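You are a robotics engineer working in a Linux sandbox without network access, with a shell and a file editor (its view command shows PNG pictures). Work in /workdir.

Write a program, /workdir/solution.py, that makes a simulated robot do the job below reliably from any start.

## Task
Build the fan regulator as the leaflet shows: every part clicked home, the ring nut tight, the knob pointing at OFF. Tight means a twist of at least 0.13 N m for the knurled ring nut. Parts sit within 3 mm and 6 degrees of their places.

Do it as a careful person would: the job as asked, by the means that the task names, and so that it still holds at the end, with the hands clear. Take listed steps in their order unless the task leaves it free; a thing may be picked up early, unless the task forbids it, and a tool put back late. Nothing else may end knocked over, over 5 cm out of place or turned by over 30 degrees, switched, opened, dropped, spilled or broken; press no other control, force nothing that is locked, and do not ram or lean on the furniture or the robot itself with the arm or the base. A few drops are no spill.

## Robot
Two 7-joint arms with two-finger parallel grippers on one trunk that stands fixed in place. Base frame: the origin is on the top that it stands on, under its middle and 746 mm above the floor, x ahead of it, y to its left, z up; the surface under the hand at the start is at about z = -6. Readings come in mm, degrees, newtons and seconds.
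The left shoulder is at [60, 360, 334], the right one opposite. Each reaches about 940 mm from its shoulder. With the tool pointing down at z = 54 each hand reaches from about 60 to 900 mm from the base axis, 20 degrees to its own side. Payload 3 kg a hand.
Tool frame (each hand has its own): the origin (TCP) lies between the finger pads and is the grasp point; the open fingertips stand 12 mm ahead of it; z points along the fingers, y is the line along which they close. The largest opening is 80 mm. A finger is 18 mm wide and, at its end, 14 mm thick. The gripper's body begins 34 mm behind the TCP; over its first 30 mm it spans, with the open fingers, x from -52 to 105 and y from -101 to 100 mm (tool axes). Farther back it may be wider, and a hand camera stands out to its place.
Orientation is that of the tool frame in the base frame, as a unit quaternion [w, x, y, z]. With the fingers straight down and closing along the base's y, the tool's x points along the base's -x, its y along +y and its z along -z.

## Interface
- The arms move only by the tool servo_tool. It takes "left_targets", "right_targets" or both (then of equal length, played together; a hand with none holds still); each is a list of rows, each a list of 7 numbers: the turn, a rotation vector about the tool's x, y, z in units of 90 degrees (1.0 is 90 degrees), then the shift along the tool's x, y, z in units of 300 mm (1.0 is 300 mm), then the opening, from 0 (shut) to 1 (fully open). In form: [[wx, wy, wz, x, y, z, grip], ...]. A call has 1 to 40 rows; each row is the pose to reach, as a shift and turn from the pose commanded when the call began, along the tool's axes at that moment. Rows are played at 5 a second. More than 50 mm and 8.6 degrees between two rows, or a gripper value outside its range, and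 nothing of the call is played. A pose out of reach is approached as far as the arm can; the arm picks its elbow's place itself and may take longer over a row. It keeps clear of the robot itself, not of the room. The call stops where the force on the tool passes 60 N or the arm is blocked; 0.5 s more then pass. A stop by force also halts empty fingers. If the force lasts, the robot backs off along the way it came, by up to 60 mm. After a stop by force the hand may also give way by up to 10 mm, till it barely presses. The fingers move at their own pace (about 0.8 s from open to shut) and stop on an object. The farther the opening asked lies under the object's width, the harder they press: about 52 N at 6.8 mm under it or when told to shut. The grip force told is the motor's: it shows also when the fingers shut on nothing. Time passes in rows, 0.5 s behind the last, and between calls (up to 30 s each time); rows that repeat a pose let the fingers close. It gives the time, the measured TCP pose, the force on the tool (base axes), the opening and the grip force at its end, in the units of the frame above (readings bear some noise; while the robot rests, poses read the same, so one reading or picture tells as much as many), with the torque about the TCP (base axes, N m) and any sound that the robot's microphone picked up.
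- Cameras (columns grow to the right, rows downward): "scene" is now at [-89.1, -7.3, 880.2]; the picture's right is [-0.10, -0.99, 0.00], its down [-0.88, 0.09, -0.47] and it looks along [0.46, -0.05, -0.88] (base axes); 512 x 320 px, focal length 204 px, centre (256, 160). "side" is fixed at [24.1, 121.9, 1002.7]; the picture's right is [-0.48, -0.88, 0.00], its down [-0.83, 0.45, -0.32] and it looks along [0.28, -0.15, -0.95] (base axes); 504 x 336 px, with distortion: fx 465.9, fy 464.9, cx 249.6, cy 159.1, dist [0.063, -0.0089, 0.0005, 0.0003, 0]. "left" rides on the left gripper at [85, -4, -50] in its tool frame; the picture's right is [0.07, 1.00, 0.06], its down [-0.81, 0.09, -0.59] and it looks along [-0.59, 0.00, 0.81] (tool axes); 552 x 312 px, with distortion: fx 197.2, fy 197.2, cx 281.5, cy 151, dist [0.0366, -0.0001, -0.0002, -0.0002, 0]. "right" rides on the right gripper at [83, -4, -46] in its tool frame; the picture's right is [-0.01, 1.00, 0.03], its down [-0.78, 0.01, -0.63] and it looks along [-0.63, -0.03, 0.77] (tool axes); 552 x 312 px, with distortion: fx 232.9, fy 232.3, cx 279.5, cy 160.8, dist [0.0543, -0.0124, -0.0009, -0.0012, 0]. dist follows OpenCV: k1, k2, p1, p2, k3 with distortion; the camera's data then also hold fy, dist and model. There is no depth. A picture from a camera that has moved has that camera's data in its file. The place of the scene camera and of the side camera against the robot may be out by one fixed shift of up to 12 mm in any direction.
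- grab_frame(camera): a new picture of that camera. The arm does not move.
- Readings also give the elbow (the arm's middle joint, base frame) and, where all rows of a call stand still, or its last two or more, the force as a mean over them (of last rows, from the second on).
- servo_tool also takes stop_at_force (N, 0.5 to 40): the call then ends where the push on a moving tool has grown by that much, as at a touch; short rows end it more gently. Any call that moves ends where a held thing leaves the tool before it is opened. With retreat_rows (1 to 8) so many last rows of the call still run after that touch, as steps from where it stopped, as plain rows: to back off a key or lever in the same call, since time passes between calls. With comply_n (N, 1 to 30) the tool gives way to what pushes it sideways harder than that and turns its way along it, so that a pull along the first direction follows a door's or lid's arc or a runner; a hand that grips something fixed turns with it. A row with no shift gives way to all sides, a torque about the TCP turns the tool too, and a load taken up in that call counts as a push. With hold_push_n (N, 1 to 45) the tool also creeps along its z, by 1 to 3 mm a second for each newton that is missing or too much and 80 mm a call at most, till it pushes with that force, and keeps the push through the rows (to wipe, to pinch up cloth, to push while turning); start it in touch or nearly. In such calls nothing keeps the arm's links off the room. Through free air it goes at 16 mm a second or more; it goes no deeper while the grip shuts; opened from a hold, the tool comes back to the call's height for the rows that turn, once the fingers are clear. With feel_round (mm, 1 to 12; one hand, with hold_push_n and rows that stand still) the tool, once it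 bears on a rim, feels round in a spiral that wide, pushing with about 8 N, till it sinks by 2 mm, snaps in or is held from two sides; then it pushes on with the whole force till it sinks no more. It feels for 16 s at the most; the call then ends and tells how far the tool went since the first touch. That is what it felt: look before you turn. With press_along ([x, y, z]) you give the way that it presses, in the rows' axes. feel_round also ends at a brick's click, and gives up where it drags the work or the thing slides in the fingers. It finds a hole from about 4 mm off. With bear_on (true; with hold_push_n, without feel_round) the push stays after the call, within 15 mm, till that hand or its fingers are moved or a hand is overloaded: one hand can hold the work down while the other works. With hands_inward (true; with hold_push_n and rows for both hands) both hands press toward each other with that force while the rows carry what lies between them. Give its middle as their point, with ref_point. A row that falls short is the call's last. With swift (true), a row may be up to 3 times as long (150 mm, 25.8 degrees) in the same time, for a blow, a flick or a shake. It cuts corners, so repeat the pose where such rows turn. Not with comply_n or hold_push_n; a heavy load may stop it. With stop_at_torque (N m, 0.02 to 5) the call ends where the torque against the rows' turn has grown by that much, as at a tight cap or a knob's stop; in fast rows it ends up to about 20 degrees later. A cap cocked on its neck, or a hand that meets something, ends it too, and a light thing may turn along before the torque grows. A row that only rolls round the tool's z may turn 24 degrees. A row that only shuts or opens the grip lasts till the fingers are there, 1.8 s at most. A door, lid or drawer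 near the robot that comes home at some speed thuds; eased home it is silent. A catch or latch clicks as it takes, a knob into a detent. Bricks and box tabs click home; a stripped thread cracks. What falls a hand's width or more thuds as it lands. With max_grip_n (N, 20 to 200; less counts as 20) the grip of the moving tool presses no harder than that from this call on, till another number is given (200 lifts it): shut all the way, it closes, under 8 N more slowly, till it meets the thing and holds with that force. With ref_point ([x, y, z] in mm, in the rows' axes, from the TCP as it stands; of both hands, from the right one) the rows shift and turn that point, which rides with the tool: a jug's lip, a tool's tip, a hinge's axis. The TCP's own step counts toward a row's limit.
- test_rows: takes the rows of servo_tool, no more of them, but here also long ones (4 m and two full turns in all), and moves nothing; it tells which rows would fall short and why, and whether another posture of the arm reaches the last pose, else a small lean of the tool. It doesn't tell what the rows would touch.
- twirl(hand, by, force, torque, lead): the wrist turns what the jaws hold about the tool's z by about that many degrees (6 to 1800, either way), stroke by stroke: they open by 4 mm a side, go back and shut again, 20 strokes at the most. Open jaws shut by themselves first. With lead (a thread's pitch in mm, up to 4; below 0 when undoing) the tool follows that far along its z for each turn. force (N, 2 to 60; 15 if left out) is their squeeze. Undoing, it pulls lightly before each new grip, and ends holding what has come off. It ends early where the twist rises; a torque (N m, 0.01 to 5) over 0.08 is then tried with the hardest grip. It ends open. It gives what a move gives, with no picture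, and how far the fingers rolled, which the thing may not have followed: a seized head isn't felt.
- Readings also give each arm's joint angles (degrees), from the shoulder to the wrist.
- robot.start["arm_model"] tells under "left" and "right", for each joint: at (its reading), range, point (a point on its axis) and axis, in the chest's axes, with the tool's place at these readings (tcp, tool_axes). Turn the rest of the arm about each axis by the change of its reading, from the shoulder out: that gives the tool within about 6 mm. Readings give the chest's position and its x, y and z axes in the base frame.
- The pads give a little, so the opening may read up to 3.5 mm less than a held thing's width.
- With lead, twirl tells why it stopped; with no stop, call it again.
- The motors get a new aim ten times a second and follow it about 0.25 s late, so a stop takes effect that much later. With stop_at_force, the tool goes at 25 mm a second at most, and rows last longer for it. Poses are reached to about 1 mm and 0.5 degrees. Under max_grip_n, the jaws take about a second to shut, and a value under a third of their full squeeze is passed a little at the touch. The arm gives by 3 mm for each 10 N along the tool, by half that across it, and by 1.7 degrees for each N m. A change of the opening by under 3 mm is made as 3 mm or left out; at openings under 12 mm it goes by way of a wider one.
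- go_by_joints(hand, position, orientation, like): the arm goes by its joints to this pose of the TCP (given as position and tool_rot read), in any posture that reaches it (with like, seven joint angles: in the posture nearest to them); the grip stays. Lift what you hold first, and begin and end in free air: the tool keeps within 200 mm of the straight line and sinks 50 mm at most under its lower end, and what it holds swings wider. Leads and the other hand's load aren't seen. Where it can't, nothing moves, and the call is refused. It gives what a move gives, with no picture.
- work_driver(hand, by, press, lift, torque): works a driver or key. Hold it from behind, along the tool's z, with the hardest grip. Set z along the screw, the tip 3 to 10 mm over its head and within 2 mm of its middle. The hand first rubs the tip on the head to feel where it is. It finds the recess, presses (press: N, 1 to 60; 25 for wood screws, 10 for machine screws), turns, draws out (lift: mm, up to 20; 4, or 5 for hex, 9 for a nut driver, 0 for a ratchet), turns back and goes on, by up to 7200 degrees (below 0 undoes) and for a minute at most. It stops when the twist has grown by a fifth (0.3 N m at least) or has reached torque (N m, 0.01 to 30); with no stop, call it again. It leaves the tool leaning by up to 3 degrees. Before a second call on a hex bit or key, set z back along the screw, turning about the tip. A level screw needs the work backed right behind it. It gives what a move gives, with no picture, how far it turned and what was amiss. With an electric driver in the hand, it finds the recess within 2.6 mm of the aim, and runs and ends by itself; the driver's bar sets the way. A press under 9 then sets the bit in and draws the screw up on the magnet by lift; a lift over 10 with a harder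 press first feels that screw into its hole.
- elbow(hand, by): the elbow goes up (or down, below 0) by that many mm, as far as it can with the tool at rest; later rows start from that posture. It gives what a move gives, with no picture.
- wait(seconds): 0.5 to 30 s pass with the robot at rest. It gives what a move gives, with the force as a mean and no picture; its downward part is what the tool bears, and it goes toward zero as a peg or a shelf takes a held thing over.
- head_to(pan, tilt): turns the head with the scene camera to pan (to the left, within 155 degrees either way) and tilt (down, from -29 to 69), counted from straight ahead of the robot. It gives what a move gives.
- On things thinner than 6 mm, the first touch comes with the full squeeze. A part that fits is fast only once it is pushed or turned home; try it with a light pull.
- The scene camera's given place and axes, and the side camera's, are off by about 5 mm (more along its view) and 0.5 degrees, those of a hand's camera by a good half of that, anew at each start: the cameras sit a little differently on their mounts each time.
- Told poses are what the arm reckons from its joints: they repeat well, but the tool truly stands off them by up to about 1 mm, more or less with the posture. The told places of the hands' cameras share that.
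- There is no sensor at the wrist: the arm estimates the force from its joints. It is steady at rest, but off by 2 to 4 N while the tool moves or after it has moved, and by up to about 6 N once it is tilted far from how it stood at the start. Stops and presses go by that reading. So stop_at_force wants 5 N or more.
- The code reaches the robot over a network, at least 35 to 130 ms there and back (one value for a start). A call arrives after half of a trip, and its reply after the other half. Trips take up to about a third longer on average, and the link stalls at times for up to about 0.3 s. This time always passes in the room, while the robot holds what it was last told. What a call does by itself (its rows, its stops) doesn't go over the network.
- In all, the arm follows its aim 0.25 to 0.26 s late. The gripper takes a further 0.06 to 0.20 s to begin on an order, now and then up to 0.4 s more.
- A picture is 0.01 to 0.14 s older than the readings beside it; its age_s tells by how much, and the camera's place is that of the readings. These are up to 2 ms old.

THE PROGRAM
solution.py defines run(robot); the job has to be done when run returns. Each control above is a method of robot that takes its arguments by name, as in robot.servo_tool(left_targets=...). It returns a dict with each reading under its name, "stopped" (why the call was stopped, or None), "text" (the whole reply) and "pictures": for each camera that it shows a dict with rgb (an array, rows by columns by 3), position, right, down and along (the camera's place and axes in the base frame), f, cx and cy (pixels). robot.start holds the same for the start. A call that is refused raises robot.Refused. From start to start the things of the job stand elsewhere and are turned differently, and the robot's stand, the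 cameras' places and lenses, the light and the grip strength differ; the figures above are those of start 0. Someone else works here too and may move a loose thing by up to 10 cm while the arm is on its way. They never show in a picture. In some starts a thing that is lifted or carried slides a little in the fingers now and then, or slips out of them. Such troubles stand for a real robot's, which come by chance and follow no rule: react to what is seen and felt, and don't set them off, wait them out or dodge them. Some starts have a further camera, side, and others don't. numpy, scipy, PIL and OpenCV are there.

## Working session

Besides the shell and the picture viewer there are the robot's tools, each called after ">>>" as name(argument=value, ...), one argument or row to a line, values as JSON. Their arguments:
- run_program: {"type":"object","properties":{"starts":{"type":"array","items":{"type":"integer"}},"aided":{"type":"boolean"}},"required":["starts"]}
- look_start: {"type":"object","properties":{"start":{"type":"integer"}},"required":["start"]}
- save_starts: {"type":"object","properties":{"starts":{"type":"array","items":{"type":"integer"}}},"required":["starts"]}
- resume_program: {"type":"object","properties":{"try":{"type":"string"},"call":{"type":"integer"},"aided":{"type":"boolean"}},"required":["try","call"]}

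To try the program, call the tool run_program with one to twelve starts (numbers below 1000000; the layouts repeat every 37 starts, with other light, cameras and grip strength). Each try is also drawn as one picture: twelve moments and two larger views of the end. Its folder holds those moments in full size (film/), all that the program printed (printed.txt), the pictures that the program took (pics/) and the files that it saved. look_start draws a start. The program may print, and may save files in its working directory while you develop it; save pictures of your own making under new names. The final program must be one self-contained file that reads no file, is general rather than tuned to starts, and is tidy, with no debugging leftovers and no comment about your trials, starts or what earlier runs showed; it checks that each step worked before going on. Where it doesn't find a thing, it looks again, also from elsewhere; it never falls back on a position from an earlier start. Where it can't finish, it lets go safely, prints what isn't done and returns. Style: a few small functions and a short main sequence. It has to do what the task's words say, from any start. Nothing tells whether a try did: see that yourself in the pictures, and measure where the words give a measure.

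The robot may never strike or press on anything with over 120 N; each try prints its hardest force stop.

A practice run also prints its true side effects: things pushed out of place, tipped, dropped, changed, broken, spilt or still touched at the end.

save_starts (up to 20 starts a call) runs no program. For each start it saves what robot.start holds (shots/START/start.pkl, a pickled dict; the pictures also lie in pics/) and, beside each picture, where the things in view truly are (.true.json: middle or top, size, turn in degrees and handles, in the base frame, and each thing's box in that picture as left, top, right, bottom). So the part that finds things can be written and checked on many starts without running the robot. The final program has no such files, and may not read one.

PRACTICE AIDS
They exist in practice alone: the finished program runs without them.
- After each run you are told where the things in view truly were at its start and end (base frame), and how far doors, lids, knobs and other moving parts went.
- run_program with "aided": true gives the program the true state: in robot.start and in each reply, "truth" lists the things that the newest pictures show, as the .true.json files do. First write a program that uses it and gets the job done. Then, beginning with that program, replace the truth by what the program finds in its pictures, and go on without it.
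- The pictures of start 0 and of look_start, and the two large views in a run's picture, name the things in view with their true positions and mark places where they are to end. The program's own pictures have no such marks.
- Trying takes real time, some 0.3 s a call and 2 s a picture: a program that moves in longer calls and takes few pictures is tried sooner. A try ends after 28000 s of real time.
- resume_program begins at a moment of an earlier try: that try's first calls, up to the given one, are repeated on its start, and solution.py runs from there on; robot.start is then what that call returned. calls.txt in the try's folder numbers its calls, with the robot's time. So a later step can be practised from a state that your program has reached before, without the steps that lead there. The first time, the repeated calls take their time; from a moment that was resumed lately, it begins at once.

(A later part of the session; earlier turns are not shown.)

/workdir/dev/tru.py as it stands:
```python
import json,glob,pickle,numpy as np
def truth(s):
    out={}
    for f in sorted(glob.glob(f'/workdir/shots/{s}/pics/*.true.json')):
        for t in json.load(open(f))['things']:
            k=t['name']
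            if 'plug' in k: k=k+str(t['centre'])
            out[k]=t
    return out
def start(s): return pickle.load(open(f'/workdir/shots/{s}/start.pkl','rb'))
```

```bash
cd /workdir/dev; python3 -c "
from tru import *
for s in range(40):
    d=start(s)
    print(s,d['left_position'],d['right_position'],d['head pan, tilt'],[(c,p['rgb'].shape[:2],p['f']) for c,p in d['pictures'].items()], d['pictures']['side']['position'] if 'side' in d['pictures'] else None)
"
```

```text
0 [581.4, 177.6, 272.9] [418.4, -302.3, 277.8] [-5.8, 62.2] [('scene', (320, 512), 204.4), ('right', (312, 552), 232.9), ('left', (312, 552), 197.2), ('side', (336, 504), 465.9)] [  24.1  121.9 1002.7]
1 [566.7, 106.3, 257.8] [476.8, -345.9, 331.3] [-12.3, 64.8] [('scene', (320, 512), 216.3), ('right', (312, 552), 211.1), ('left', (312, 552), 210.4), ('side', (336, 504), 431.4)] [201.3 743.  475.3]
2 [514.9, 119.0, 308.1] [599.7, -259.5, 247.0] [-1.8, 62.5] [('scene', (320, 512), 262.0), ('right', (312, 552), 210.8), ('left', (312, 552), 239.1), ('side', (336, 504), 441.5)] [133.6 815.  470.6]
3 [545.6, 203.4, 279.4] [566.2, -385.1, 321.7] [4.2, 60.0] [('scene', (320, 512), 202.8), ('right', (312, 552), 236.2), ('left', (312, 552), 234.7), ('side', (336, 504), 461.3)] [401.8 918.8 356. ]
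4 [531.7, 183.4, 317.8] [558.2, -262.2, 327.3] [8.6, 66.2] [('scene', (320, 512), 230.4), ('right', (312, 552), 201.3), ('left', (312, 552), 192.5), ('side', (336, 504), 375.9)] [416.  788.6 509.1]
5 [580.4, 74.3, 250.4] [559.5, -375.1, 313.5] [-6.5, 64.2] [('scene', (320, 512), 210.2), ('right', (312, 552), 235.7), ('left', (312, 552), 204.3), ('side', (336, 504), 447.7)] [ 397.1 1125.9  642.4]
6 [448.4, 432.1, 351.7] [637.7, 8.2, 260.6] [17.6, 65.4] [('scene', (320, 512), 223.5), ('right', (312, 552), 224.3), ('left', (312, 552), 187.1), ('side', (336, 504), 437.1)] [-264.1 -406.6  384.9]
7 [597.1, 279.8, 306.2] [595.2, -146.2, 314.7] [9.5, 63.5] [('scene', (320, 512), 202.2), ('right', (312, 552), 191.8), ('left', (312, 552), 231.4), ('side', (336, 504), 447.1)] [571.  796.6 397.4]
8 [542.9, 135.5, 251.4] [484.8, -279.6, 300.5] [-2.3, 67.2] [('scene', (320, 512), 251.3), ('right', (312, 552), 223.6), ('left', (312, 552), 197.4), ('side', (336, 504), 437.1)] [713.4 650.9 416.2]
9 [574.1, 185.5, 330.7] [594.7, -343.2, 305.1] [11.2, 60.4] [('scene', (320, 512), 233.5), ('right', (312, 552), 193.1), ('left', (312, 552), 235.4), ('side', (336, 504), 428.3)] [280.4 899.2 500.9]
10 [574.6, 74.4, 248.6] [517.7, -372.6, 256.1] [-0.5, 65.0] [('scene', (320, 512), 208.6), ('right', (312, 552), 232.4), ('left', (312, 552), 230.6), ('side', (336, 504), 415.1)] [308.4 767.2 482.7]
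11 [501.9, 164.4, 304.4] [461.7, -281.7, 303.0] [2.7, 64.6] [('scene', (320, 512), 259.8), ('right', (312, 552), 191.5), ('left', (312, 552), 205.1), ('side', (336, 504), 443.3)] [329.  870.4 336.2]
12 [616.6, 176.2, 243.1] [520.3, -320.2, 337.8] [0.7, 65.7] [('scene', (320, 512), 243.9), ('right', (312, 552), 183.9), ('left', (312, 552), 221.6), ('side', (336, 504), 393.4)] [386.2 817.7 528.3]
13 [587.3, 225.2, 351.9] [503.7, -247.6, 248.0] [-5.6, 61.8] [('scene', (320, 512), 236.1), ('right', (312, 552), 231.9), ('left', (312, 552), 231.3), ('side', (336, 504), 352.1)] [272.4 805.2 513.7]
14 [555.3, 288.9, 303.5] [632.7, -249.7, 343.2] [-1.3, 63.2] [('scene', (320, 512), 264.8), ('right', (312, 552), 193.3), ('left', (312, 552), 237.2), ('side', (336, 504), 461.3)] [347.  930.6 392.2]
15 [603.4, 166.1, 298.7] [519.4, -295.4, 266.9] [1.7, 64.1] [('scene', (320, 512), 222.6), ('right', (312, 552), 226.8), ('left', (312, 552), 210.9), ('side', (336, 504), 401.2)] [240.2 795.4 472.1]
16 [669.4, 164.2, 281.7] [459.8, -358.9, 337.7] [-3.4, 66.8] [('scene', (320, 512), 205.2), ('right', (312, 552), 211.4), ('left', (312, 552), 219.3), ('side', (336, 504), 452.2)] [371.  849.2 361.6]
17 [468.3, 260.7, 334.5] [537.0, -260.2, 304.1] [17.6, 64.6] [('scene', (320, 512), 243.5), ('right', (312, 552), 235.4), ('left', (312, 552), 190.2), ('side', (336, 504), 405.2)] [349.9 916.1 509.5]
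18 [480.3, 287.7, 280.6] [523.6, -176.5, 263.6] [3.5, 64.5] [('scene', (320, 512), 191.5), ('right', (312, 552), 208.2), ('left', (312, 552), 220.5), ('side', (336, 504), 475.2)] [182.9 847.9 505.7]
19 [549.1, 159.5, 313.8] [534.1, -400.4, 289.6] [-4.0, 64.4] [('scene', (320, 512), 229.2), ('right', (312, 552), 206.4), ('left', (312, 552), 205.1), ('side', (336, 504), 409.1)] [364.9 772.4 531.7]
20 [586.7, 225.8, 321.8] [609.9, -173.2, 325.3] [19.2, 65.1] [('scene', (320, 512), 213.2), ('right', (312, 552), 205.5), ('left', (312, 552), 212.6), ('side', (336, 504), 427.9)] [268.2 978.8 436.4]
21 [549.0, 122.9, 327.5] [463.8, -403.2, 333.5] [4.3, 64.5] [('scene', (320, 512), 259.5), ('right', (312, 552), 233.4), ('left', (312, 552), 241.2), ('side', (336, 504), 456.7)] [  88.6 1258.9  533.8]
22 [545.1, 129.7, 296.4] [465.9, -340.6, 265.5] [-7.6, 62.7] [('scene', (320, 512), 210.2), ('right', (312, 552), 239.4), ('left', (312, 552), 230.7), ('side', (336, 504), 430.1)] [224.7 765.9 417.4]
23 [615.9, 258.9, 301.9] [475.1, -217.3, 288.3] [-6.3, 64.1] [('scene', (320, 512), 239.1), ('right', (312, 552), 203.5), ('left', (312, 552), 216.7), ('side', (336, 504), 402.2)] [438.9 825.3 308.5]
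24 [544.2, 148.9, 300.4] [586.9, -344.5, 292.1] [-0.4, 64.7] [('scene', (320, 512), 237.7), ('right', (312, 552), 178.3), ('left', (312, 552), 239.3), ('side', (336, 504), 418.7)] [426.4 832.8 542.9]
25 [580.3, 102.1, 310.6] [517.6, -428.3, 255.5] [-11.4, 60.9] [('scene', (320, 512), 258.2), ('right', (312, 552), 221.3), ('left', (312, 552), 212.1), ('side', (336, 504), 432.9)] [268.9 765.7 478. ]
26 [513.9, -10.5, 329.8] [429.5, -439.2, 276.6] [-15.7, 58.4] [('scene', (320, 512), 225.0), ('right', (312, 552), 207.0), ('left', (312, 552), 186.8), ('side', (336, 504), 415.7)] [678.3 669.3 366.9]
27 [396.1, 478.2, 262.1] [643.9, 20.0, 300.9] [20.4, 63.6] [('scene', (320, 512), 227.1), ('right', (312, 552), 214.4), ('left', (312, 552), 220.2), ('side', (336, 504), 410.5)] [ 287.9 1025.   430.4]
28 [569.6, 374.1, 342.4] [609.0, -211.6, 347.5] [4.3, 64.9] [('scene', (320, 512), 194.8), ('right', (312, 552), 218.8), ('left', (312, 552), 220.3), ('side', (336, 504), 443.3)] [133.  985.5 311.6]
29 [584.5, 29.8, 328.7] [431.1, -350.4, 281.9] [1.0, 66.4] [('scene', (320, 512), 240.9), ('right', (312, 552), 198.4), ('left', (312, 552), 219.7), ('side', (336, 504), 384.2)] [307.2 802.2 425.6]
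30 [556.6, 216.2, 245.0] [499.5, -327.7, 244.5] [9.1, 65.8] [('scene', (320, 512), 224.2), ('right', (312, 552), 217.1), ('left', (312, 552), 188.6), ('side', (336, 504), 420.0)] [171.9 783.7 428.3]
31 [556.4, 66.7, 335.5] [500.1, -446.9, 244.0] [-7.5, 62.9] [('scene', (320, 512), 232.8), ('right', (312, 552), 186.2), ('left', (312, 552), 187.1), ('side', (336, 504), 401.5)] [351.9 674.1 412.3]
32 [621.9, -32.7, 332.8] [379.0, -554.4, 256.3] [-18.1, 65.0] [('scene', (320, 512), 227.6), ('right', (312, 552), 196.5), ('left', (312, 552), 194.5), ('side', (336, 504), 411.4)] [461.7 663.9 503.1]
33 [557.8, 52.5, 346.9] [438.8, -316.7, 338.4] [-9.0, 60.9] [('scene', (320, 512), 256.6), ('right', (312, 552), 198.9), ('left', (312, 552), 234.9), ('side', (336, 504), 431.9)] [147.8 722.2 405. ]
34 [501.4, 364.4, 260.7] [651.3, -122.9, 319.3] [18.4, 63.5] [('scene', (320, 512), 198.9), ('right', (312, 552), 225.7), ('left', (312, 552), 195.2), ('side', (336, 504), 456.7)] [102.5 919.7 343.8]
35 [571.6, 193.6, 325.7] [468.3, -253.9, 337.8] [0.6, 64.1] [('scene', (320, 512), 200.6), ('right', (312, 552), 230.7), ('left', (312, 552), 225.0), ('side', (336, 504), 447.7)] [134.3 774.9 479.8]
36 [562.0, 228.8, 336.3] [479.4, -265.7, 295.6] [-6.8, 65.0] [('scene', (320, 512), 215.3), ('right', (312, 552), 231.1), ('left', (312, 552), 220.0), ('side', (336, 504), 379.9)] [304.5 800.9 497.6]
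37 [527.7, 186.7, 286.7] [586.7, -323.6, 269.2] [-3.2, 63.5] [('scene', (320, 512), 255.8), ('right', (312, 552), 239.5), ('left', (312, 552), 217.6), ('side', (336, 504), 419.3)] [161.8 786.3 422.9]
38 [675.9, 53.6, 259.4] [518.8, -424.4, 263.9] [-7.8, 63.2] [('scene', (320, 512), 266.1), ('right', (312, 552), 194.9), ('left', (312, 552), 190.1), ('side', (336, 504), 456.7)] [-308.4  537.9  330.3]
39 [571.2, 177.9, 246.4] [570.7, -275.5, 300.7] [-7.2, 63.5] [('scene', (320, 512), 218.3), ('right', (312, 552), 211.7), ('left', (312, 552), 213.4), ('side', (336, 504), 455.7)] [ 95.4 832.2 397.7]
```

```bash
cd /workdir/dev; python3 -c "
from tru import *
import collections
by=collections.defaultdict(list)
for s in range(40):
    for k,t in truth(s).items(): by[t['name']].append((s,t))
for k in ['large capacitor','medium capacitor','small capacitor','ceramic resistor','terminal block','knurled ring nut','regulator knob','dial plate','regulator cover']:
    print(k, [t['size'] for s,t in by[k][:3]])
    print('; '.join('%d:%d,%d,%d y%d t%d'%(s,*t['centre'],t['yaw'],t['tilt']) for s,t in by[k]))
for s,t in by['regulator kit board'][:5]: print(s,t)
"
```

```text
large capacitor [[11.0, 25.0, 18.0], [11.0, 26.0, 18.0], [12.0, 26.0, 18.0]]
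0:297,293,10 y-107 t90; 1:230,46,15 y-132 t90; 2:265,148,13 y51 t90; 3:239,364,6 y174 t108; 4:379,344,11 y-56 t90; 5:457,287,12 y128 t90; 6:351,501,11 y39 t90; 7:295,362,12 y-15 t90; 8:256,98,8 y105 t90; 9:436,375,12 y-75 t90; 10:273,255,12 y-153 t90; 11:267,-1,15 y-88 t90; 12:348,277,9 y146 t90; 13:192,375,4 y51 t90; 14:317,368,11 y-27 t90; 15:419,276,10 y139 t90; 16:272,116,14 y-177 t90; 17:210,449,10 y-34 t90; 18:513,368,14 y147 t90; 19:231,318,10 y67 t90; 20:351,462,15 y-89 t90; 21:294,426,14 y67 t90; 22:195,217,4 y160 t90; 23:248,333,13 y48 t90; 24:298,248,9 y140 t90; 25:217,261,16 y32 t90; 26:456,241,15 y23 t90; 27:248,417,13 y7 t90; 28:193,192,4 y102 t90; 29:301,359,11 y-87 t90; 30:168,273,12 y173 t90; 31:214,65,12 y93 t90; 32:273,156,14 y-163 t90; 33:267,120,12 y-157 t90; 34:454,389,16 y-17 t90; 35:534,238,-2 y-149 t90; 36:267,363,10 y97 t90; 37:297,293,10 y-107 t90; 38:230,46,15 y-132 t90; 39:265,149,13 y51 t90
medium capacitor [[9.0, 20.0, 16.0], [9.0, 21.0, 16.0], [10.0, 21.0, 16.0]]
0:318,-99,9 y-39 t90; 1:364,19,14 y-154 t90; 2:234,-181,12 y-172 t90; 3:505,211,0 y151 t90; 4:325,236,10 y-47 t90; 5:286,34,11 y106 t90; 6:373,270,10 y173 t90; 7:350,202,11 y-107 t90; 8:361,103,7 y-163 t90; 9:291,-230,11 y-105 t90; 10:267,-2,11 y116 t90; 11:318,197,14 y-100 t90; 12:352,146,8 y-66 t90; 13:430,24,14 y9 t90; 14:442,100,10 y-28 t90; 15:504,-67,-2 y-90 t90; 16:397,169,13 y-90 t90; 17:467,119,-2 y138 t90; 18:338,163,13 y75 t90; 19:451,136,9 y20 t90; 20:337,27,14 y64 t90; 21:325,-126,13 y-135 t90; 22:299,188,14 y123 t90; 23:347,142,12 y-114 t90; 24:469,29,-3 y-45 t90; 25:308,-276,15 y150 t90; 26:282,8,14 y44 t90; 27:285,380,12 y160 t90; 28:302,190,15 y-168 t90; 29:385,70,10 y-66 t90; 30:400,24,11 y-27 t90; 31:253,139,11 y151 t90; 32:183,-223,13 y-39 t90; 33:474,36,0 y58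 t90; 34:337,241,15 y-20 t90; 35:358,130,9 y33 t90; 36:411,115,9 y94 t90; 37:318,-100,9 y-39 t90; 38:364,19,14 y-154 t90; 39:234,-181,12 y-172 t90
small capacitor [[7.0, 17.0, 14.0], [8.0, 17.0, 14.0], [8.0, 17.0, 15.0]]
0:489,-72,-3 y-150 t90; 1:406,-34,13 y18 t90; 2:462,282,0 y-47 t90; 3:350,276,10 y64 t90; 4:275,63,9 y-19 t90; 5:473,74,10 y63 t90; 6:378,303,9 y-112 t90; 7:253,89,10 y178 t90; 8:252,-249,6 y41 t90; 9:371,206,10 y142 t90; 10:217,-1,10 y-138 t90; 11:276,-290,14 y31 t90; 12:255,-108,7 y-79 t90; 13:371,150,13 y50 t90; 14:255,-48,9 y-114 t90; 15:502,31,-3 y-4 t90; 16:324,172,12 y-135 t90; 17:401,277,9 y-44 t90; 18:461,80,12 y-108 t90; 19:455,-304,8 y105 t90; 20:415,250,13 y19 t90; 21:396,244,12 y-164 t90; 22:369,-194,14 y152 t90; 23:418,128,11 y-161 t90; 24:450,83,7 y-14 t90; 25:456,172,3 y65 t90; 26:366,103,13 y123 t90; 27:329,253,11 y179 t90; 28:412,203,14 y120 t90; 29:389,288,9 y163 t90; 30:381,79,11 y-176 t90; 31:407,134,10 y-95 t90; 32:375,28,12 y46 t90; 33:400,101,10 y87 t90; 34:309,342,14 y-118 t90; 35:398,108,8 y131 t90; 36:462,194,-4 y-175 t90; 37:478,-59,0 y-16 t0; 38:406,-34,13 y18 t90; 39:462,282,0 y-47 t90
ceramic resistor [[8.0, 30.0, 15.0], [9.0, 30.0, 15.0], [9.0, 31.0, 16.0]]
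0:287,-17,9 y-24 t90; 1:243,-81,13 y-38 t90; 2:474,-160,0 y179 t90; 3:413,-288,11 y89 t90; 4:164,-118,-2 y-11 t90; 5:338,-334,10 y-121 t90; 6:192,11,10 y173 t90; 7:272,27,11 y8 t90; 8:188,92,-5 y-85 t90; 9:359,-273,-1 y145 t90; 10:180,-91,-2 y-38 t90; 11:436,-303,2 y-130 t90; 12:251,-61,8 y2 t90; 13:173,-13,2 y174 t90; 14:264,72,9 y-18 t90; 15:284,43,9 y-153 t90; 16:295,-330,1 y-50 t90; 17:375,-218,-2 y-177 t90; 18:228,-71,13 y-3 t90; 19:260,-200,9 y120 t90; 20:466,-178,13 y-3 t90; 21:465,-243,1 y70 t90; 22:366,-284,14 y147 t90; 23:235,15,11 y-70 t90; 24:177,-50,-3 y-59 t90; 25:182,-177,3 y13 t90; 26:259,-353,14 y171 t90; 27:237,2,12 y-155 t90; 28:207,1,3 y112 t90; 29:310,-170,10 y-148 t90; 30:258,-197,11 y-150 t90; 31:479,-330,10 y-32 t90; 32:178,-172,12 y173 t90; 33:188,-6,-1 y35 t90; 34:201,16,4 y-120 t90; 35:290,-11,8 y0 t90; 36:208,-129,-4 y-147 t90; 37:287,-17,9 y-24 t90; 38:243,-81,13 y-39 t90; 39:474,-159,0 y179 t90
terminal block [[9.0, 18.0, 15.0], [9.0, 19.0, 15.0], [10.0, 19.0, 16.0]]
0:467,-367,-2 y-140 t90; 1:246,-211,14 y-170 t90; 2:358,182,12 y67 t90; 3:196,24,0 y25 t90; 4:187,114,-2 y141 t90; 5:435,-10,11 y-134 t90; 7:335,156,11 y-174 t90; 8:451,140,7 y4 t90; 9:304,228,11 y118 t90; 10:380,119,11 y173 t90; 11:441,12,14 y-56 t90; 12:249,-315,8 y-114 t90; 13:349,-348,3 y53 t90; 14:321,165,10 y-8 t90; 15:263,-104,10 y135 t90; 16:144,-121,1 y-54 t90; 17:235,165,10 y-128 t90; 18:306,184,13 y-137 t90; 19:419,124,9 y-63 t90; 20:193,-34,2 y-132 t90; 21:294,91,13 y4 t90; 22:367,-381,14 y-101 t90; 23:192,44,0 y-168 t90; 24:410,-361,-3 y-100 t90; 25:435,-2,15 y7 t90; 26:163,-207,2 y23 t90; 27:250,167,12 y-47 t90; 28:219,42,8 y-176 t90; 29:146,22,-1 y115 t90; 30:472,-253,11 y52 t90; 31:378,-283,11 y41 t90; 32:389,-98,13 y166 t90; 33:429,-261,11 y-128 t90; 34:445,-215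,15 y-110 t90; 35:468,-353,0 y-45 t180; 36:409,-334,-3 y-178 t90; 37:467,-368,-2 y-140 t90; 38:246,-211,14 y-170 t90; 39:358,182,12 y67 t90
knurled ring nut [[21.0, 21.0, 7.0], [22.0, 22.0, 7.0], [23.0, 23.0, 7.0]]
0:241,-378,-3 y78 t0; 1:301,-372,12 y68 t0; 2:250,-262,11 y-122 t0; 3:221,-271,10 y-21 t0; 4:177,-321,-3 y21 t0; 5:243,-227,9 y-22 t0; 6:177,-98,-2 y-88 t0; 7:227,-261,6 y-18 t50; 8:107,-251,-6 y-89 t0; 9:252,-175,10 y173 t0; 10:200,-295,-3 y130 t0; 11:190,-234,13 y-44 t0; 12:206,-256,7 y172 t0; 13:299,-366,2 y-80 t0; 14:251,-243,9 y-54 t0; 15:183,-350,-3 y-6 t0; 16:151,-260,0 y36 t0; 17:292,-177,4 y-128 t60; 18:162,-205,1 y96 t0; 19:255,-291,8 y101 t0; 20:233,-130,13 y20 t0; 21:172,-176,0 y156 t0; 22:292,-347,13 y-76 t0; 23:240,-376,-1 y178 t0; 24:185,-222,7 y-157 t0; 25:210,-337,2 y-20 t0; 27:278,-124,11 y-154 t0; 28:220,-131,2 y144 t0; 30:325,-289,10 y-74 t0; 31:297,-329,10 y89 t0; 32:222,-342,12 y92 t0; 33:234,-386,-2 y79 t0; 34:247,-178,14 y74 t0; 35:178,-259,-4 y-23 t0; 36:234,-267,2 y91 t90; 37:241,-378,-3 y78 t0; 38:301,-372,12 y68 t0; 39:250,-262,11 y-122 t0
regulator knob [[27.0, 27.0, 17.0], [28.0, 28.0, 17.0], [29.0, 29.0, 17.0]]
0:268,-56,13 y-100 t0; 1:302,-244,17 y-66 t0; 2:254,43,16 y130 t0; 3:192,-123,10 y117 t33; 4:182,3,2 y-88 t0; 5:184,-81,3 y-75 t0; 6:149,36,3 y165 t0; 7:238,-152,15 y-1 t0; 8:151,-17,-1 y71 t0; 9:255,36,15 y41 t0; 10:199,-175,3 y-9 t0; 11:226,-115,18 y-152 t0; 12:166,-126,7 y-133 t31; 13:231,-196,18 y-1 t0; 14:220,21,14 y133 t0; 15:231,-116,13 y81 t0; 16:251,-52,16 y-80 t0; 17:274,-18,13 y173 t0; 18:222,-26,17 y42 t0; 19:235,-60,13 y-93 t0; 20:168,50,6 y-170 t0; 21:199,-46,5 y-101 t0; 22:219,-158,12 y-95 t85; 23:216,-86,10 y-164 t32; 24:217,-137,12 y21 t0; 25:230,-59,19 y132 t0; 26:222,-123,18 y-70 t0; 27:193,120,5 y-11 t0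; 28:255,60,19 y6 t0; 29:173,-148,3 y124 t0; 30:199,-56,9 y-59 t85; 31:301,-153,15 y-83 t0; 32:166,-103,5 y-100 t0; 33:193,-89,3 y-91 t0; 34:264,57,19 y-174 t0; 35:206,-45,1 y55 t0; 36:266,-16,13 y140 t0; 37:268,-56,13 y-100 t0; 38:302,-244,17 y-66 t0; 39:254,43,16 y131 t0
dial plate [[50.0, 50.0, 4.0], [51.0, 51.0, 4.0], [52.0, 52.0, 4.0]]
0:422,-267,18 y-12 t0; 1:440,-347,22 y-172 t0; 2:401,-207,21 y-174 t0; 3:369,-245,20 y9 t0; 4:330,-228,18 y159 t0; 5:361,-286,20 y155 t0; 6:362,-90,19 y-165 t0; 7:400,-202,20 y156 t0; 8:316,-251,16 y-165 t0; 9:388,-193,20 y-148 t0; 10:413,-269,19 y18 t0; 11:363,-270,23 y167 t0; 12:327,-275,17 y-169 t0; 13:405,-231,22 y-6 t0; 14:363,-208,19 y167 t0; 15:358,-283,18 y4 t0; 16:342,-216,21 y169 t0; 17:433,-81,18 y162 t0; 18:372,-157,22 y165 t0; 19:436,-256,18 y5 t0; 20:405,-137,23 y-178 t0; 21:384,-179,22 y163 t0; 22:420,-315,23 y-14 t0; 23:427,-231,20 y180 t0; 24:331,-269,17 y-14 t0; 25:393,-255,24 y25 t0; 26:346,-330,23 y-38 t0; 27:409,-103,21 y-158 t0; 28:430,-102,23 y178 t0; 29:374,-209,19 y-160 t0; 30:433,-216,20 y-12 t0; 31:461,-278,20 y-173 t0; 32:317,-359,22 y-172 t0; 33:375,-261,19 y154 t0; 34:402,-171,24 y-180 t0; 35:383,-288,18 y-7 t0; 36:417,-243,17 y-172 t0; 37:422,-267,18 y-12 t0; 38:440,-347,22 y-172 t0; 39:401,-207,21 y-174 t0
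regulator cover [[118.0, 54.0, 32.0], [121.0, 55.0, 33.0], [124.0, 56.0, 33.0]]
0:380,-181,21 y16 t0; 1:471,-205,25 y74 t0; 2:349,-91,24 y-75 t0; 3:446,-89,23 y-77 t0; 4:355,-124,21 y66 t0; 5:369,-146,23 y4 t0; 6:361,60,22 y4 t0; 7:455,-52,23 y-56 t0; 8:338,-134,19 y-165 t0; 9:434,-42,23 y-92 t0; 10:345,-139,23 y104 t0; 11:361,-135,27 y-86 t0; 12:337,-144,20 y-131 t0; 13:402,-112,25 y103 t0; 14:375,-98,22 y94 t0; 15:341,-163,21 y38 t0; 16:317,-106,24 y86 t0; 17:403,-6,21 y19 t0; 18:368,-19,25 y79 t0; 19:397,-146,21 y-45 t0; 20:405,122,26 y-89 t0; 21:421,-57,25 y53 t0; 22:456,-18,26 y-85 t0; 23:387,-92,24 y-169 t0; 24:362,-142,20 y-19 t0; 25:348,-152,27 y178 t0; 26:328,-203,26 y-129 t0; 27:374,-4,24 y80 t0; 28:396,0,27 y-1 t0; 29:363,-77,22 y53 t0; 30:405,-125,23 y-162 t0; 31:438,-171,23 y101 t0; 32:326,-241,25 y50 t0; 33:434,-74,22 y-71 t0; 34:310,-97,27 y165 t0; 35:400,-114,21 y11 t0; 36:386,-142,21 y142 t0; 37:380,-181,21 y16 t0; 38:471,-205,25 y74 t0; 39:349,-91,24 y-75 t0
1 {'name': 'regulator kit board', 'centre': [348.0, -91.0, 9.0], 'size': [663.0, 237.0, 23.0], 'yaw': -83.0, 'tilt': 0, 'foot_top_z': [-2.0, 20.0], 'box': [180, 149, 333, 317]}
2 {'name': 'regulator kit board', 'centre': [331.0, 69.0, 7.0], 'size': [679.0, 243.0, 23.0], 'yaw': -88.0, 'tilt': 0, 'foot_top_z': [-4.0, 19.0], 'box': [116, 150, 333, 350]}
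3 {'name': 'regulator kit board', 'centre': [342.0, 39.0, 7.0], 'size': [681.0, 243.0, 23.0], 'yaw': -96.0, 'tilt': 0, 'foot_top_z': [-5.0, 18.0], 'box': [156, 160, 337, 306]}
4 {'name': 'regulator kit board', 'centre': [324.0, 42.0, 5.0], 'size': [656.0, 234.0, 22.0], 'yaw': -101.0, 'tilt': 0, 'foot_top_z': [-6.0, 16.0], 'box': [169, 134, 312, 313]}
5 {'name': 'regulator kit board', 'centre': [348.0, -3.0, 6.0], 'size': [691.0, 247.0, 24.0], 'yaw': -98.0, 'tilt': 0, 'foot_top_z': [-6.0, 18.0], 'box': [167, 153, 281, 285]}
```

```bash
cd /workdir/dev; python3 -c "
from tru import *
import cv2
ims=[start(s)['pictures']['side']['rgb'] for s in range(1,10)]
m=np.vstack([np.hstack(ims[i:i+3]) for i in (0,3,6)])
cv2.imwrite('m.png',m[...,::-1])
"
```

```text
(no output)
```

View /workdir/dev/m.png

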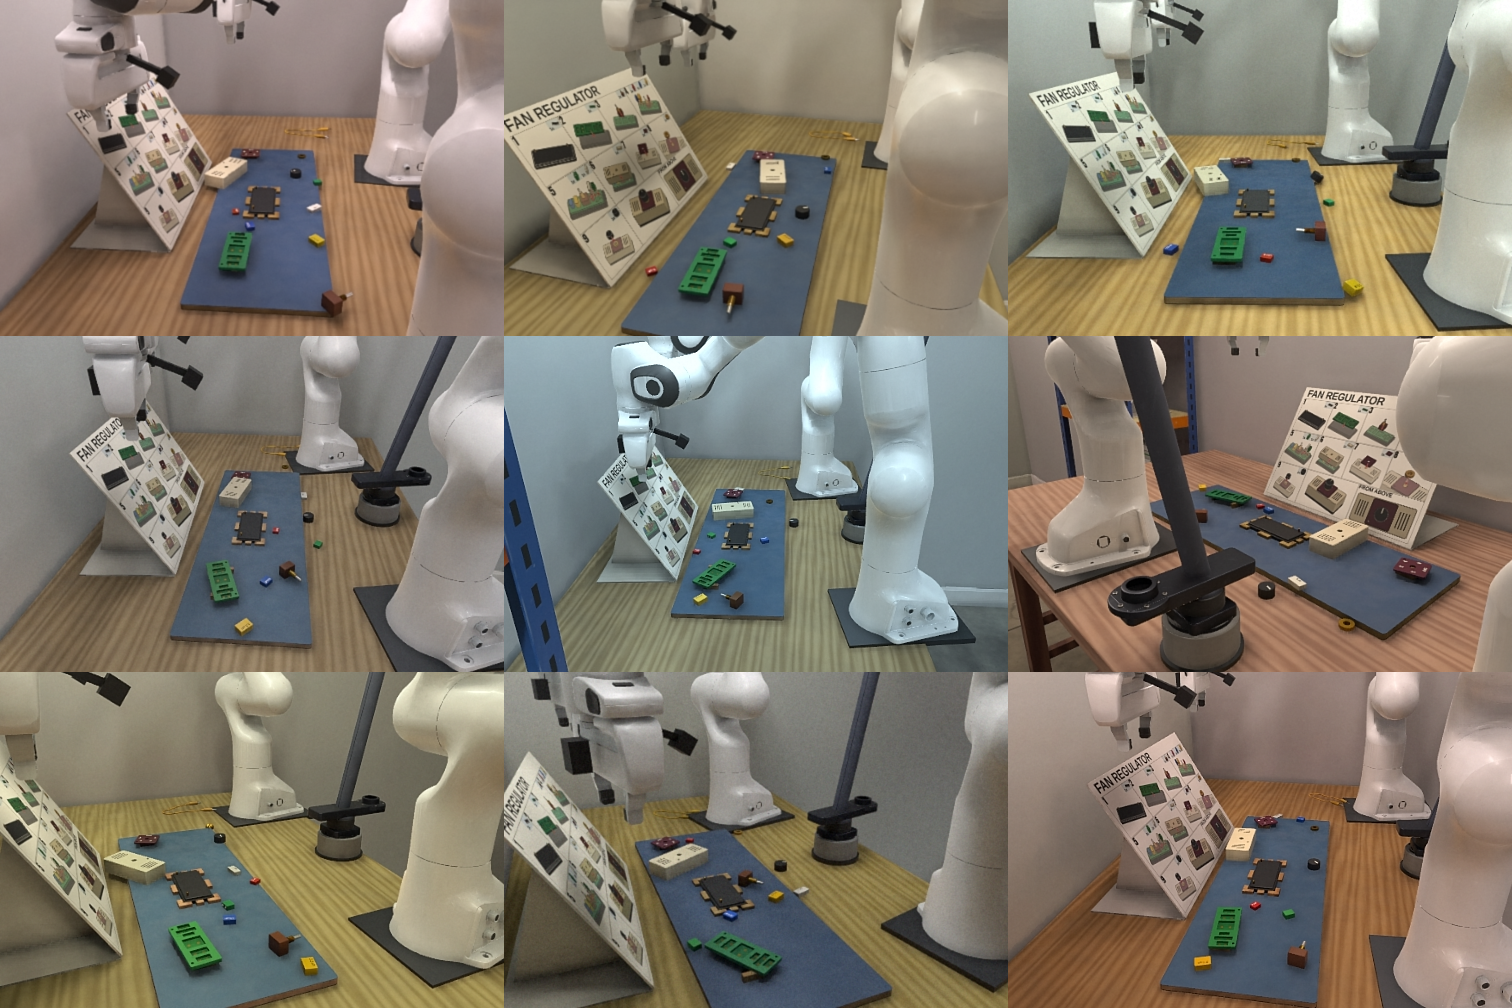

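```bash
cd /workdir/dev; cat > lib0.py <<'EOF'
import numpy as np, cv2, pickle, os, sys, time
from scipy.spatial.transform import Rotation as Rot

def rz(a): return Rot.from_euler('z',a,degrees=True).as_matrix()
def ry(a): return Rot.from_euler('y',a,degrees=True).as_matrix()
def rx(a): return Rot.from_euler('x',a,degrees=True).as_matrix()
DOWN=np.diag([-1.,1,-1])
class Arm:
    def __init__(s,robot,name):
        s.robot,s.name=robot,name; s.grip=robot.start[name+'_width']/80.1; s.take(robot.start); s.grip=min(1,s.grip)
    def take(s,r):
        n=s.name; s.r=r
        s.p=np.array(r[n+'_position'],float); q=r[n+'_tool_rot']
        s.R=Rot.from_quat([q[1],q[2],q[3],q[0]]).as_matrix()
        s.f=np.array(r[n+'_contact_force']); s.w=r[n+'_width']; s.q=np.array(r[n+'_joint angles'])
        return r
    def rows(s,p,R,step=40,turn=8):
        d=s.R.T@(np.array(p,float)-s.p); w=Rot.from_matrix(s.R.T@R).as_rotvec(degrees=True)
        n=int(max(1,np.ceil(np.linalg.norm(d)/step),np.ceil(np.linalg.norm(w)/turn)))
        return [list(w*i/n/90)+list(d*i/n/300)+[s.grip] for i in range(1,n+1)]
    def go(s,p,R=None,grip=None,step=40,turn=8,hold=0,**kw):
        if R is None: R=s.R
        if grip is not None: s.grip=grip/80
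        while True:
            rows=s.rows(p,R,step,turn); rows+=[rows[-1]]*hold
            r=s.take(s.robot.servo_tool(**{s.name+'_targets':[[float(x) for x in a] for a in rows[:40]]},**kw))
            if len(rows)<=40 or r['stopped']: break
        print(s.name,'go',np.round(p,1),'err',np.round(s.p-p,2),np.round(Rot.from_matrix(s.R@R.T).as_rotvec(degrees=True),2),'f',s.f,'w',s.w,'q',s.q,r['stopped'],'t',r['t'],list(r.get('pictures',{})))
        return r
shots=[]
def snap(robot,arm,tag,cam=None):
    r=robot.grab_frame(camera=cam or arm.name)
    d=dict(r['pictures'][cam or arm.name]); d['tag']=tag; d['cam']=cam or arm.name; d['tp']=arm.p; d['tR']=arm.R; d['q']=arm.q; d['w']=arm.w; d['truth']=r.get('truth')
    shots.append(d); return r
def dump(): pickle.dump(shots,open('shots.pkl','wb'))
def cam_in_tool(robot,arm):
    c=robot.start['pictures'][arm.name]; a=Arm(robot,arm.name)
    return a.R.T@(c['position']-a.p), a.R.T@np.array([c['right'],c['down'],c['along']]).T
EOF
cat > e1.py <<'EOF'
def run(robot):
    print(os.getcwd(), os.listdir('.'), os.path.exists('/workdir/dev/lib0.py'), os.cpu_count())
    L=Arm(robot,'left'); Rr=Arm(robot,'right')
    cp,cR=cam_in_tool(robot,L)
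    L.go([400,177,330],DOWN)
    Y=rz(6)
    c=np.array([595,94,126.])
    first=True
    for dz,dx in ((70,0),(-10,-50),(-70,-85)):
      for dy in (130,45,-45,-130):
        R=Y@ry(-20)@DOWN
        aim=c+Y@np.array([dx+20,dy,dz])
        p=aim-R@cR[:,2]*170-R@cp
        L.go(p,R)
        r=snap(robot,L,'leaf')
        if first: print({k:v for k,v in r.items() if k not in('pictures',)}); print(L.r['text']); first=False
    L.go([330,100,250],DOWN)
    for nm,c in (('base',(352,-7,14)),('board',(364,197,20)),('switch',(226,281,17)),('lc',(297,293,10)),('res',(280,-36,9))):
        for yaw in (0,-70):
            R=rz(yaw)@ry(10)@DOWN
            p=np.array(c)-R@cR[:,2]*60-R@cp
            p=np.array(c)+rz(yaw)@np.array([35,0,60])
            L.go(p,R); snap(robot,L,nm)
    L.go([330,250,250],DOWN)
    Rr.go([350,-300,250],DOWN)
    for nm,c in (('cover',(380,-181,37)),('dial',(422,-267,18)),('term',(467,-367,0)),('nut',(241,-378,0)),('mc',(318,-99,9)),('knob',(268,-56,13))):
        for yaw in (0,70):
            R=rz(yaw)@ry(10)@DOWN
            p=np.array(c)+rz(yaw)@np.array([35,0,60])
            Rr.go(p,R); snap(robot,Rr,nm)
    dump()
EOF
cat lib0.py e1.py > ../solution.py
```

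```text
(no output)
```

>>> run_program(
  starts=[0],
  aided=true,
)

```text
start 0: the program ran to its end; ended at 76 s after 72 calls; force stops 0; side effects: none; picture: runs/003_start0/film.png
truly, at the start (base frame, mm): dial plate middle [422.0, -267.0, 18.0], turned -12.0 degrees; circuit board middle [364.0, 197.0, 18.0], turned -101.0 degrees; rotary switch middle [226.0, 281.0, 17.0], turned -117.0 degrees; large capacitor middle [297.0, 293.0, 10.0], turned -107.0 degrees; medium capacitor middle [318.0, -99.0, 9.0], turned -39.0 degrees; small capacitor middle [489.0, -72.0, -3.0], turned -150.0 degrees; ceramic resistor middle [287.0, -17.0, 9.0], turned -24.0 degrees; terminal block middle [467.0, -367.0, -2.0], turned -140.0 degrees; regulator cover middle [380.0, -181.0, 21.0], turned 16.0 degrees; knurled ring nut middle [241.0, -378.0, -3.0], turned 78.0 degrees; regulator knob middle [268.0, -56.0, 13.0], turned -100.0 degrees; fan regulator leaflet middle [595.0, 94.0, 126.0], turned -84.0 degrees; yellow link lead middle [349.0, -523.0, -5.0]; regulator base middle [352.0, -7.0, 14.0], turned -84.0 degrees; yellow link plug middle [267.0, -540.0, -2.0], turned 116.0 degrees; yellow link plug middle [287.0, -557.0, -2.0], turned 96.0 degrees
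truly, at the end (base frame, mm): dial plate middle [422.0, -267.0, 18.0], turned -12.0 degrees; circuit board middle [364.0, 197.0, 18.0], turned -101.0 degrees; rotary switch middle [226.0, 281.0, 17.0], turned -117.0 degrees; large capacitor middle [297.0, 293.0, 10.0], turned -107.0 degrees; medium capacitor middle [318.0, -99.0, 9.0], turned -39.0 degrees; small capacitor middle [489.0, -72.0, -3.0], turned -150.0 degrees; ceramic resistor middle [287.0, -17.0, 9.0], turned -24.0 degrees; terminal block middle [467.0, -367.0, -2.0], turned -140.0 degrees; regulator cover middle [380.0, -181.0, 21.0], turned 16.0 degrees; knurled ring nut middle [241.0, -378.0, -3.0], turned 78.0 degrees; regulator knob middle [268.0, -56.0, 13.0], turned -100.0 degrees; regulator base middle [352.0, -7.0, 14.0], turned -84.0 degrees; regulator kit board middle [342.0, -8.0, 5.0], turned -84.0 degrees; fan regulator leaflet middle [595.0, 94.0, 126.0], turned -84.0 degrees
 [-35.6 -98.8 105.3 167.   96.6  95.8 -88.4] None t 42.2 []
left go [292.  -68.9  69. ] err [  8.43 256.69   1.2 ] [0.09 0.18 4.35] f [-0.9 -0.4 -0.1] w 80.1 q [-31.4 -98.6 102.1 160.6  94.2  96.3 -78.9] None t 43.4 []
left go [330 250 250] err [ -29.6  -61.9 -179.8] [  5.7    9.09 -65.48] f [-0.8 -0.6 -0.1] w 80.1 q [-31.5 -98.6 102.1 160.6  94.2  96.3 -79. ] None t 44.2 []
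right go [ 350 -300  250] err [ 0.1  0.2 -0.3] [ 0.   -0.23 -0.11] f [ 0.2  0.7 -1. ] w 80.1 q [  6.6 -41.6   5.9 169.    4.9  52.3   8.1] None t 45.2 []
right go [ 415. -181.   97.] err [-1.1  0.8  0.2] [-0.01  0.44 -0.11] f [-2.2  0.5  1. ] w 80.1 q [ 11.    7.1  14.5 150.4   5.2  32.2  21. ] None t 46.9 []
right go [ 392.  -148.1   97. ] err [-0.07 -0.99  0.1 ] [-0.12 -0.39  0.42] f [ 0.2 -1.4 -0.4] w 80.1 q [ 13.4   6.5  19.2 151.8 -16.7  30.9 -22.8] None t 49.4 []
right go [ 457. -267.   78.] err [-0.2 -0.5 -0.7] [ 0.2   0.1  -0.36] f [-0.3  2.2 -1.4] w 80.1 q [  4.5  11.7   7.7 147.9   1.5  30.3  11.1] None t 51.8 []
right go [ 434.  -234.1   78. ] err [ 0.13  0.31 -0.1 ] [-0.29  0.04  0.23] f [0.3 0.6 0. ] w 80.1 q [  6.3   9.8  12.1 151.6 -22.6  27.1 -31. ] None t 54.2 []
right go [ 502. -367.   60.] err [-0.1 -0.3 -1. ] [ 0.2   0.21 -0.36] f [-2.7  1.6 -1.6] w 80.1 q [-2.700e+00  1.840e+01  1.600e+00  1.407e+02 -8.000e-01  3.110e+01
 -1.000e-01] None t 56.6 []
right go [ 479.  -334.1   60. ] err [-0.57  0.31  0.4 ] [-0.05 -0.07  0.48] f [-2.1  2.3 -1.5] w 80.1 q [ -1.9  15.    4.9 147.8 -27.5  23.3 -41.7] None t 59.0 []
right go [ 276. -378.   60.] err [-0.4  0.4 -0.2] [ 0.44 -0.36 -0.27] f [-0.9  1.3  2.2] w 80.1 q [108.9  40.1 -82.5 173.8  78.4  45.3 -52.6] None t 63.7 []
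right go [ 253.  -345.1   60. ] err [ 20.13 -27.89  -0.3 ] [  0.21  -0.13 -61.02] f [ 0.   0.1 -2.5] w 80.1 q [115.1  57.  -79.3 173.8  86.4  60.5 -61.1] None t 64.7 []
right go [353. -99.  69.] err [-11.6 -40.1  -1.9] [-0.1   0.21  1.5 ] f [-1.1 -0.7  0.2] w 80.1 q [126.   54.2 -77.4 150.7  76.8  63.  -17. ] None t 66.7 []
right go [330.  -66.1  69. ] err [-0.37  0.31 -0.5 ] [-0.23 -0.06  0.14] f [-1.3 -0.5  0.4] w 80.1 q [ 55.8  12.2  -7.2 149.5  -4.9  27.9 -17. ] None t 71.4 []
right go [303. -56.  73.] err [ 0.3 -0.4  1. ] [ 0.31 -0.13 -0.37] f [-0.5  1.  -0.5] w 80.1 q [ 40.9   9.6   9.3 153.2  15.4  24.1  36. ] None t 73.8 []
right go [280.  -23.1  73. ] err [  9.93 -13.99  -0.1 ] [ 2.000e-02  1.800e-01 -2.972e+01] f [-1.5  0.2 -0.3] w 80.1 q [ 24.2  12.7  27.5 149.8  -7.8  29.   18.5] None t 75.6 []
```

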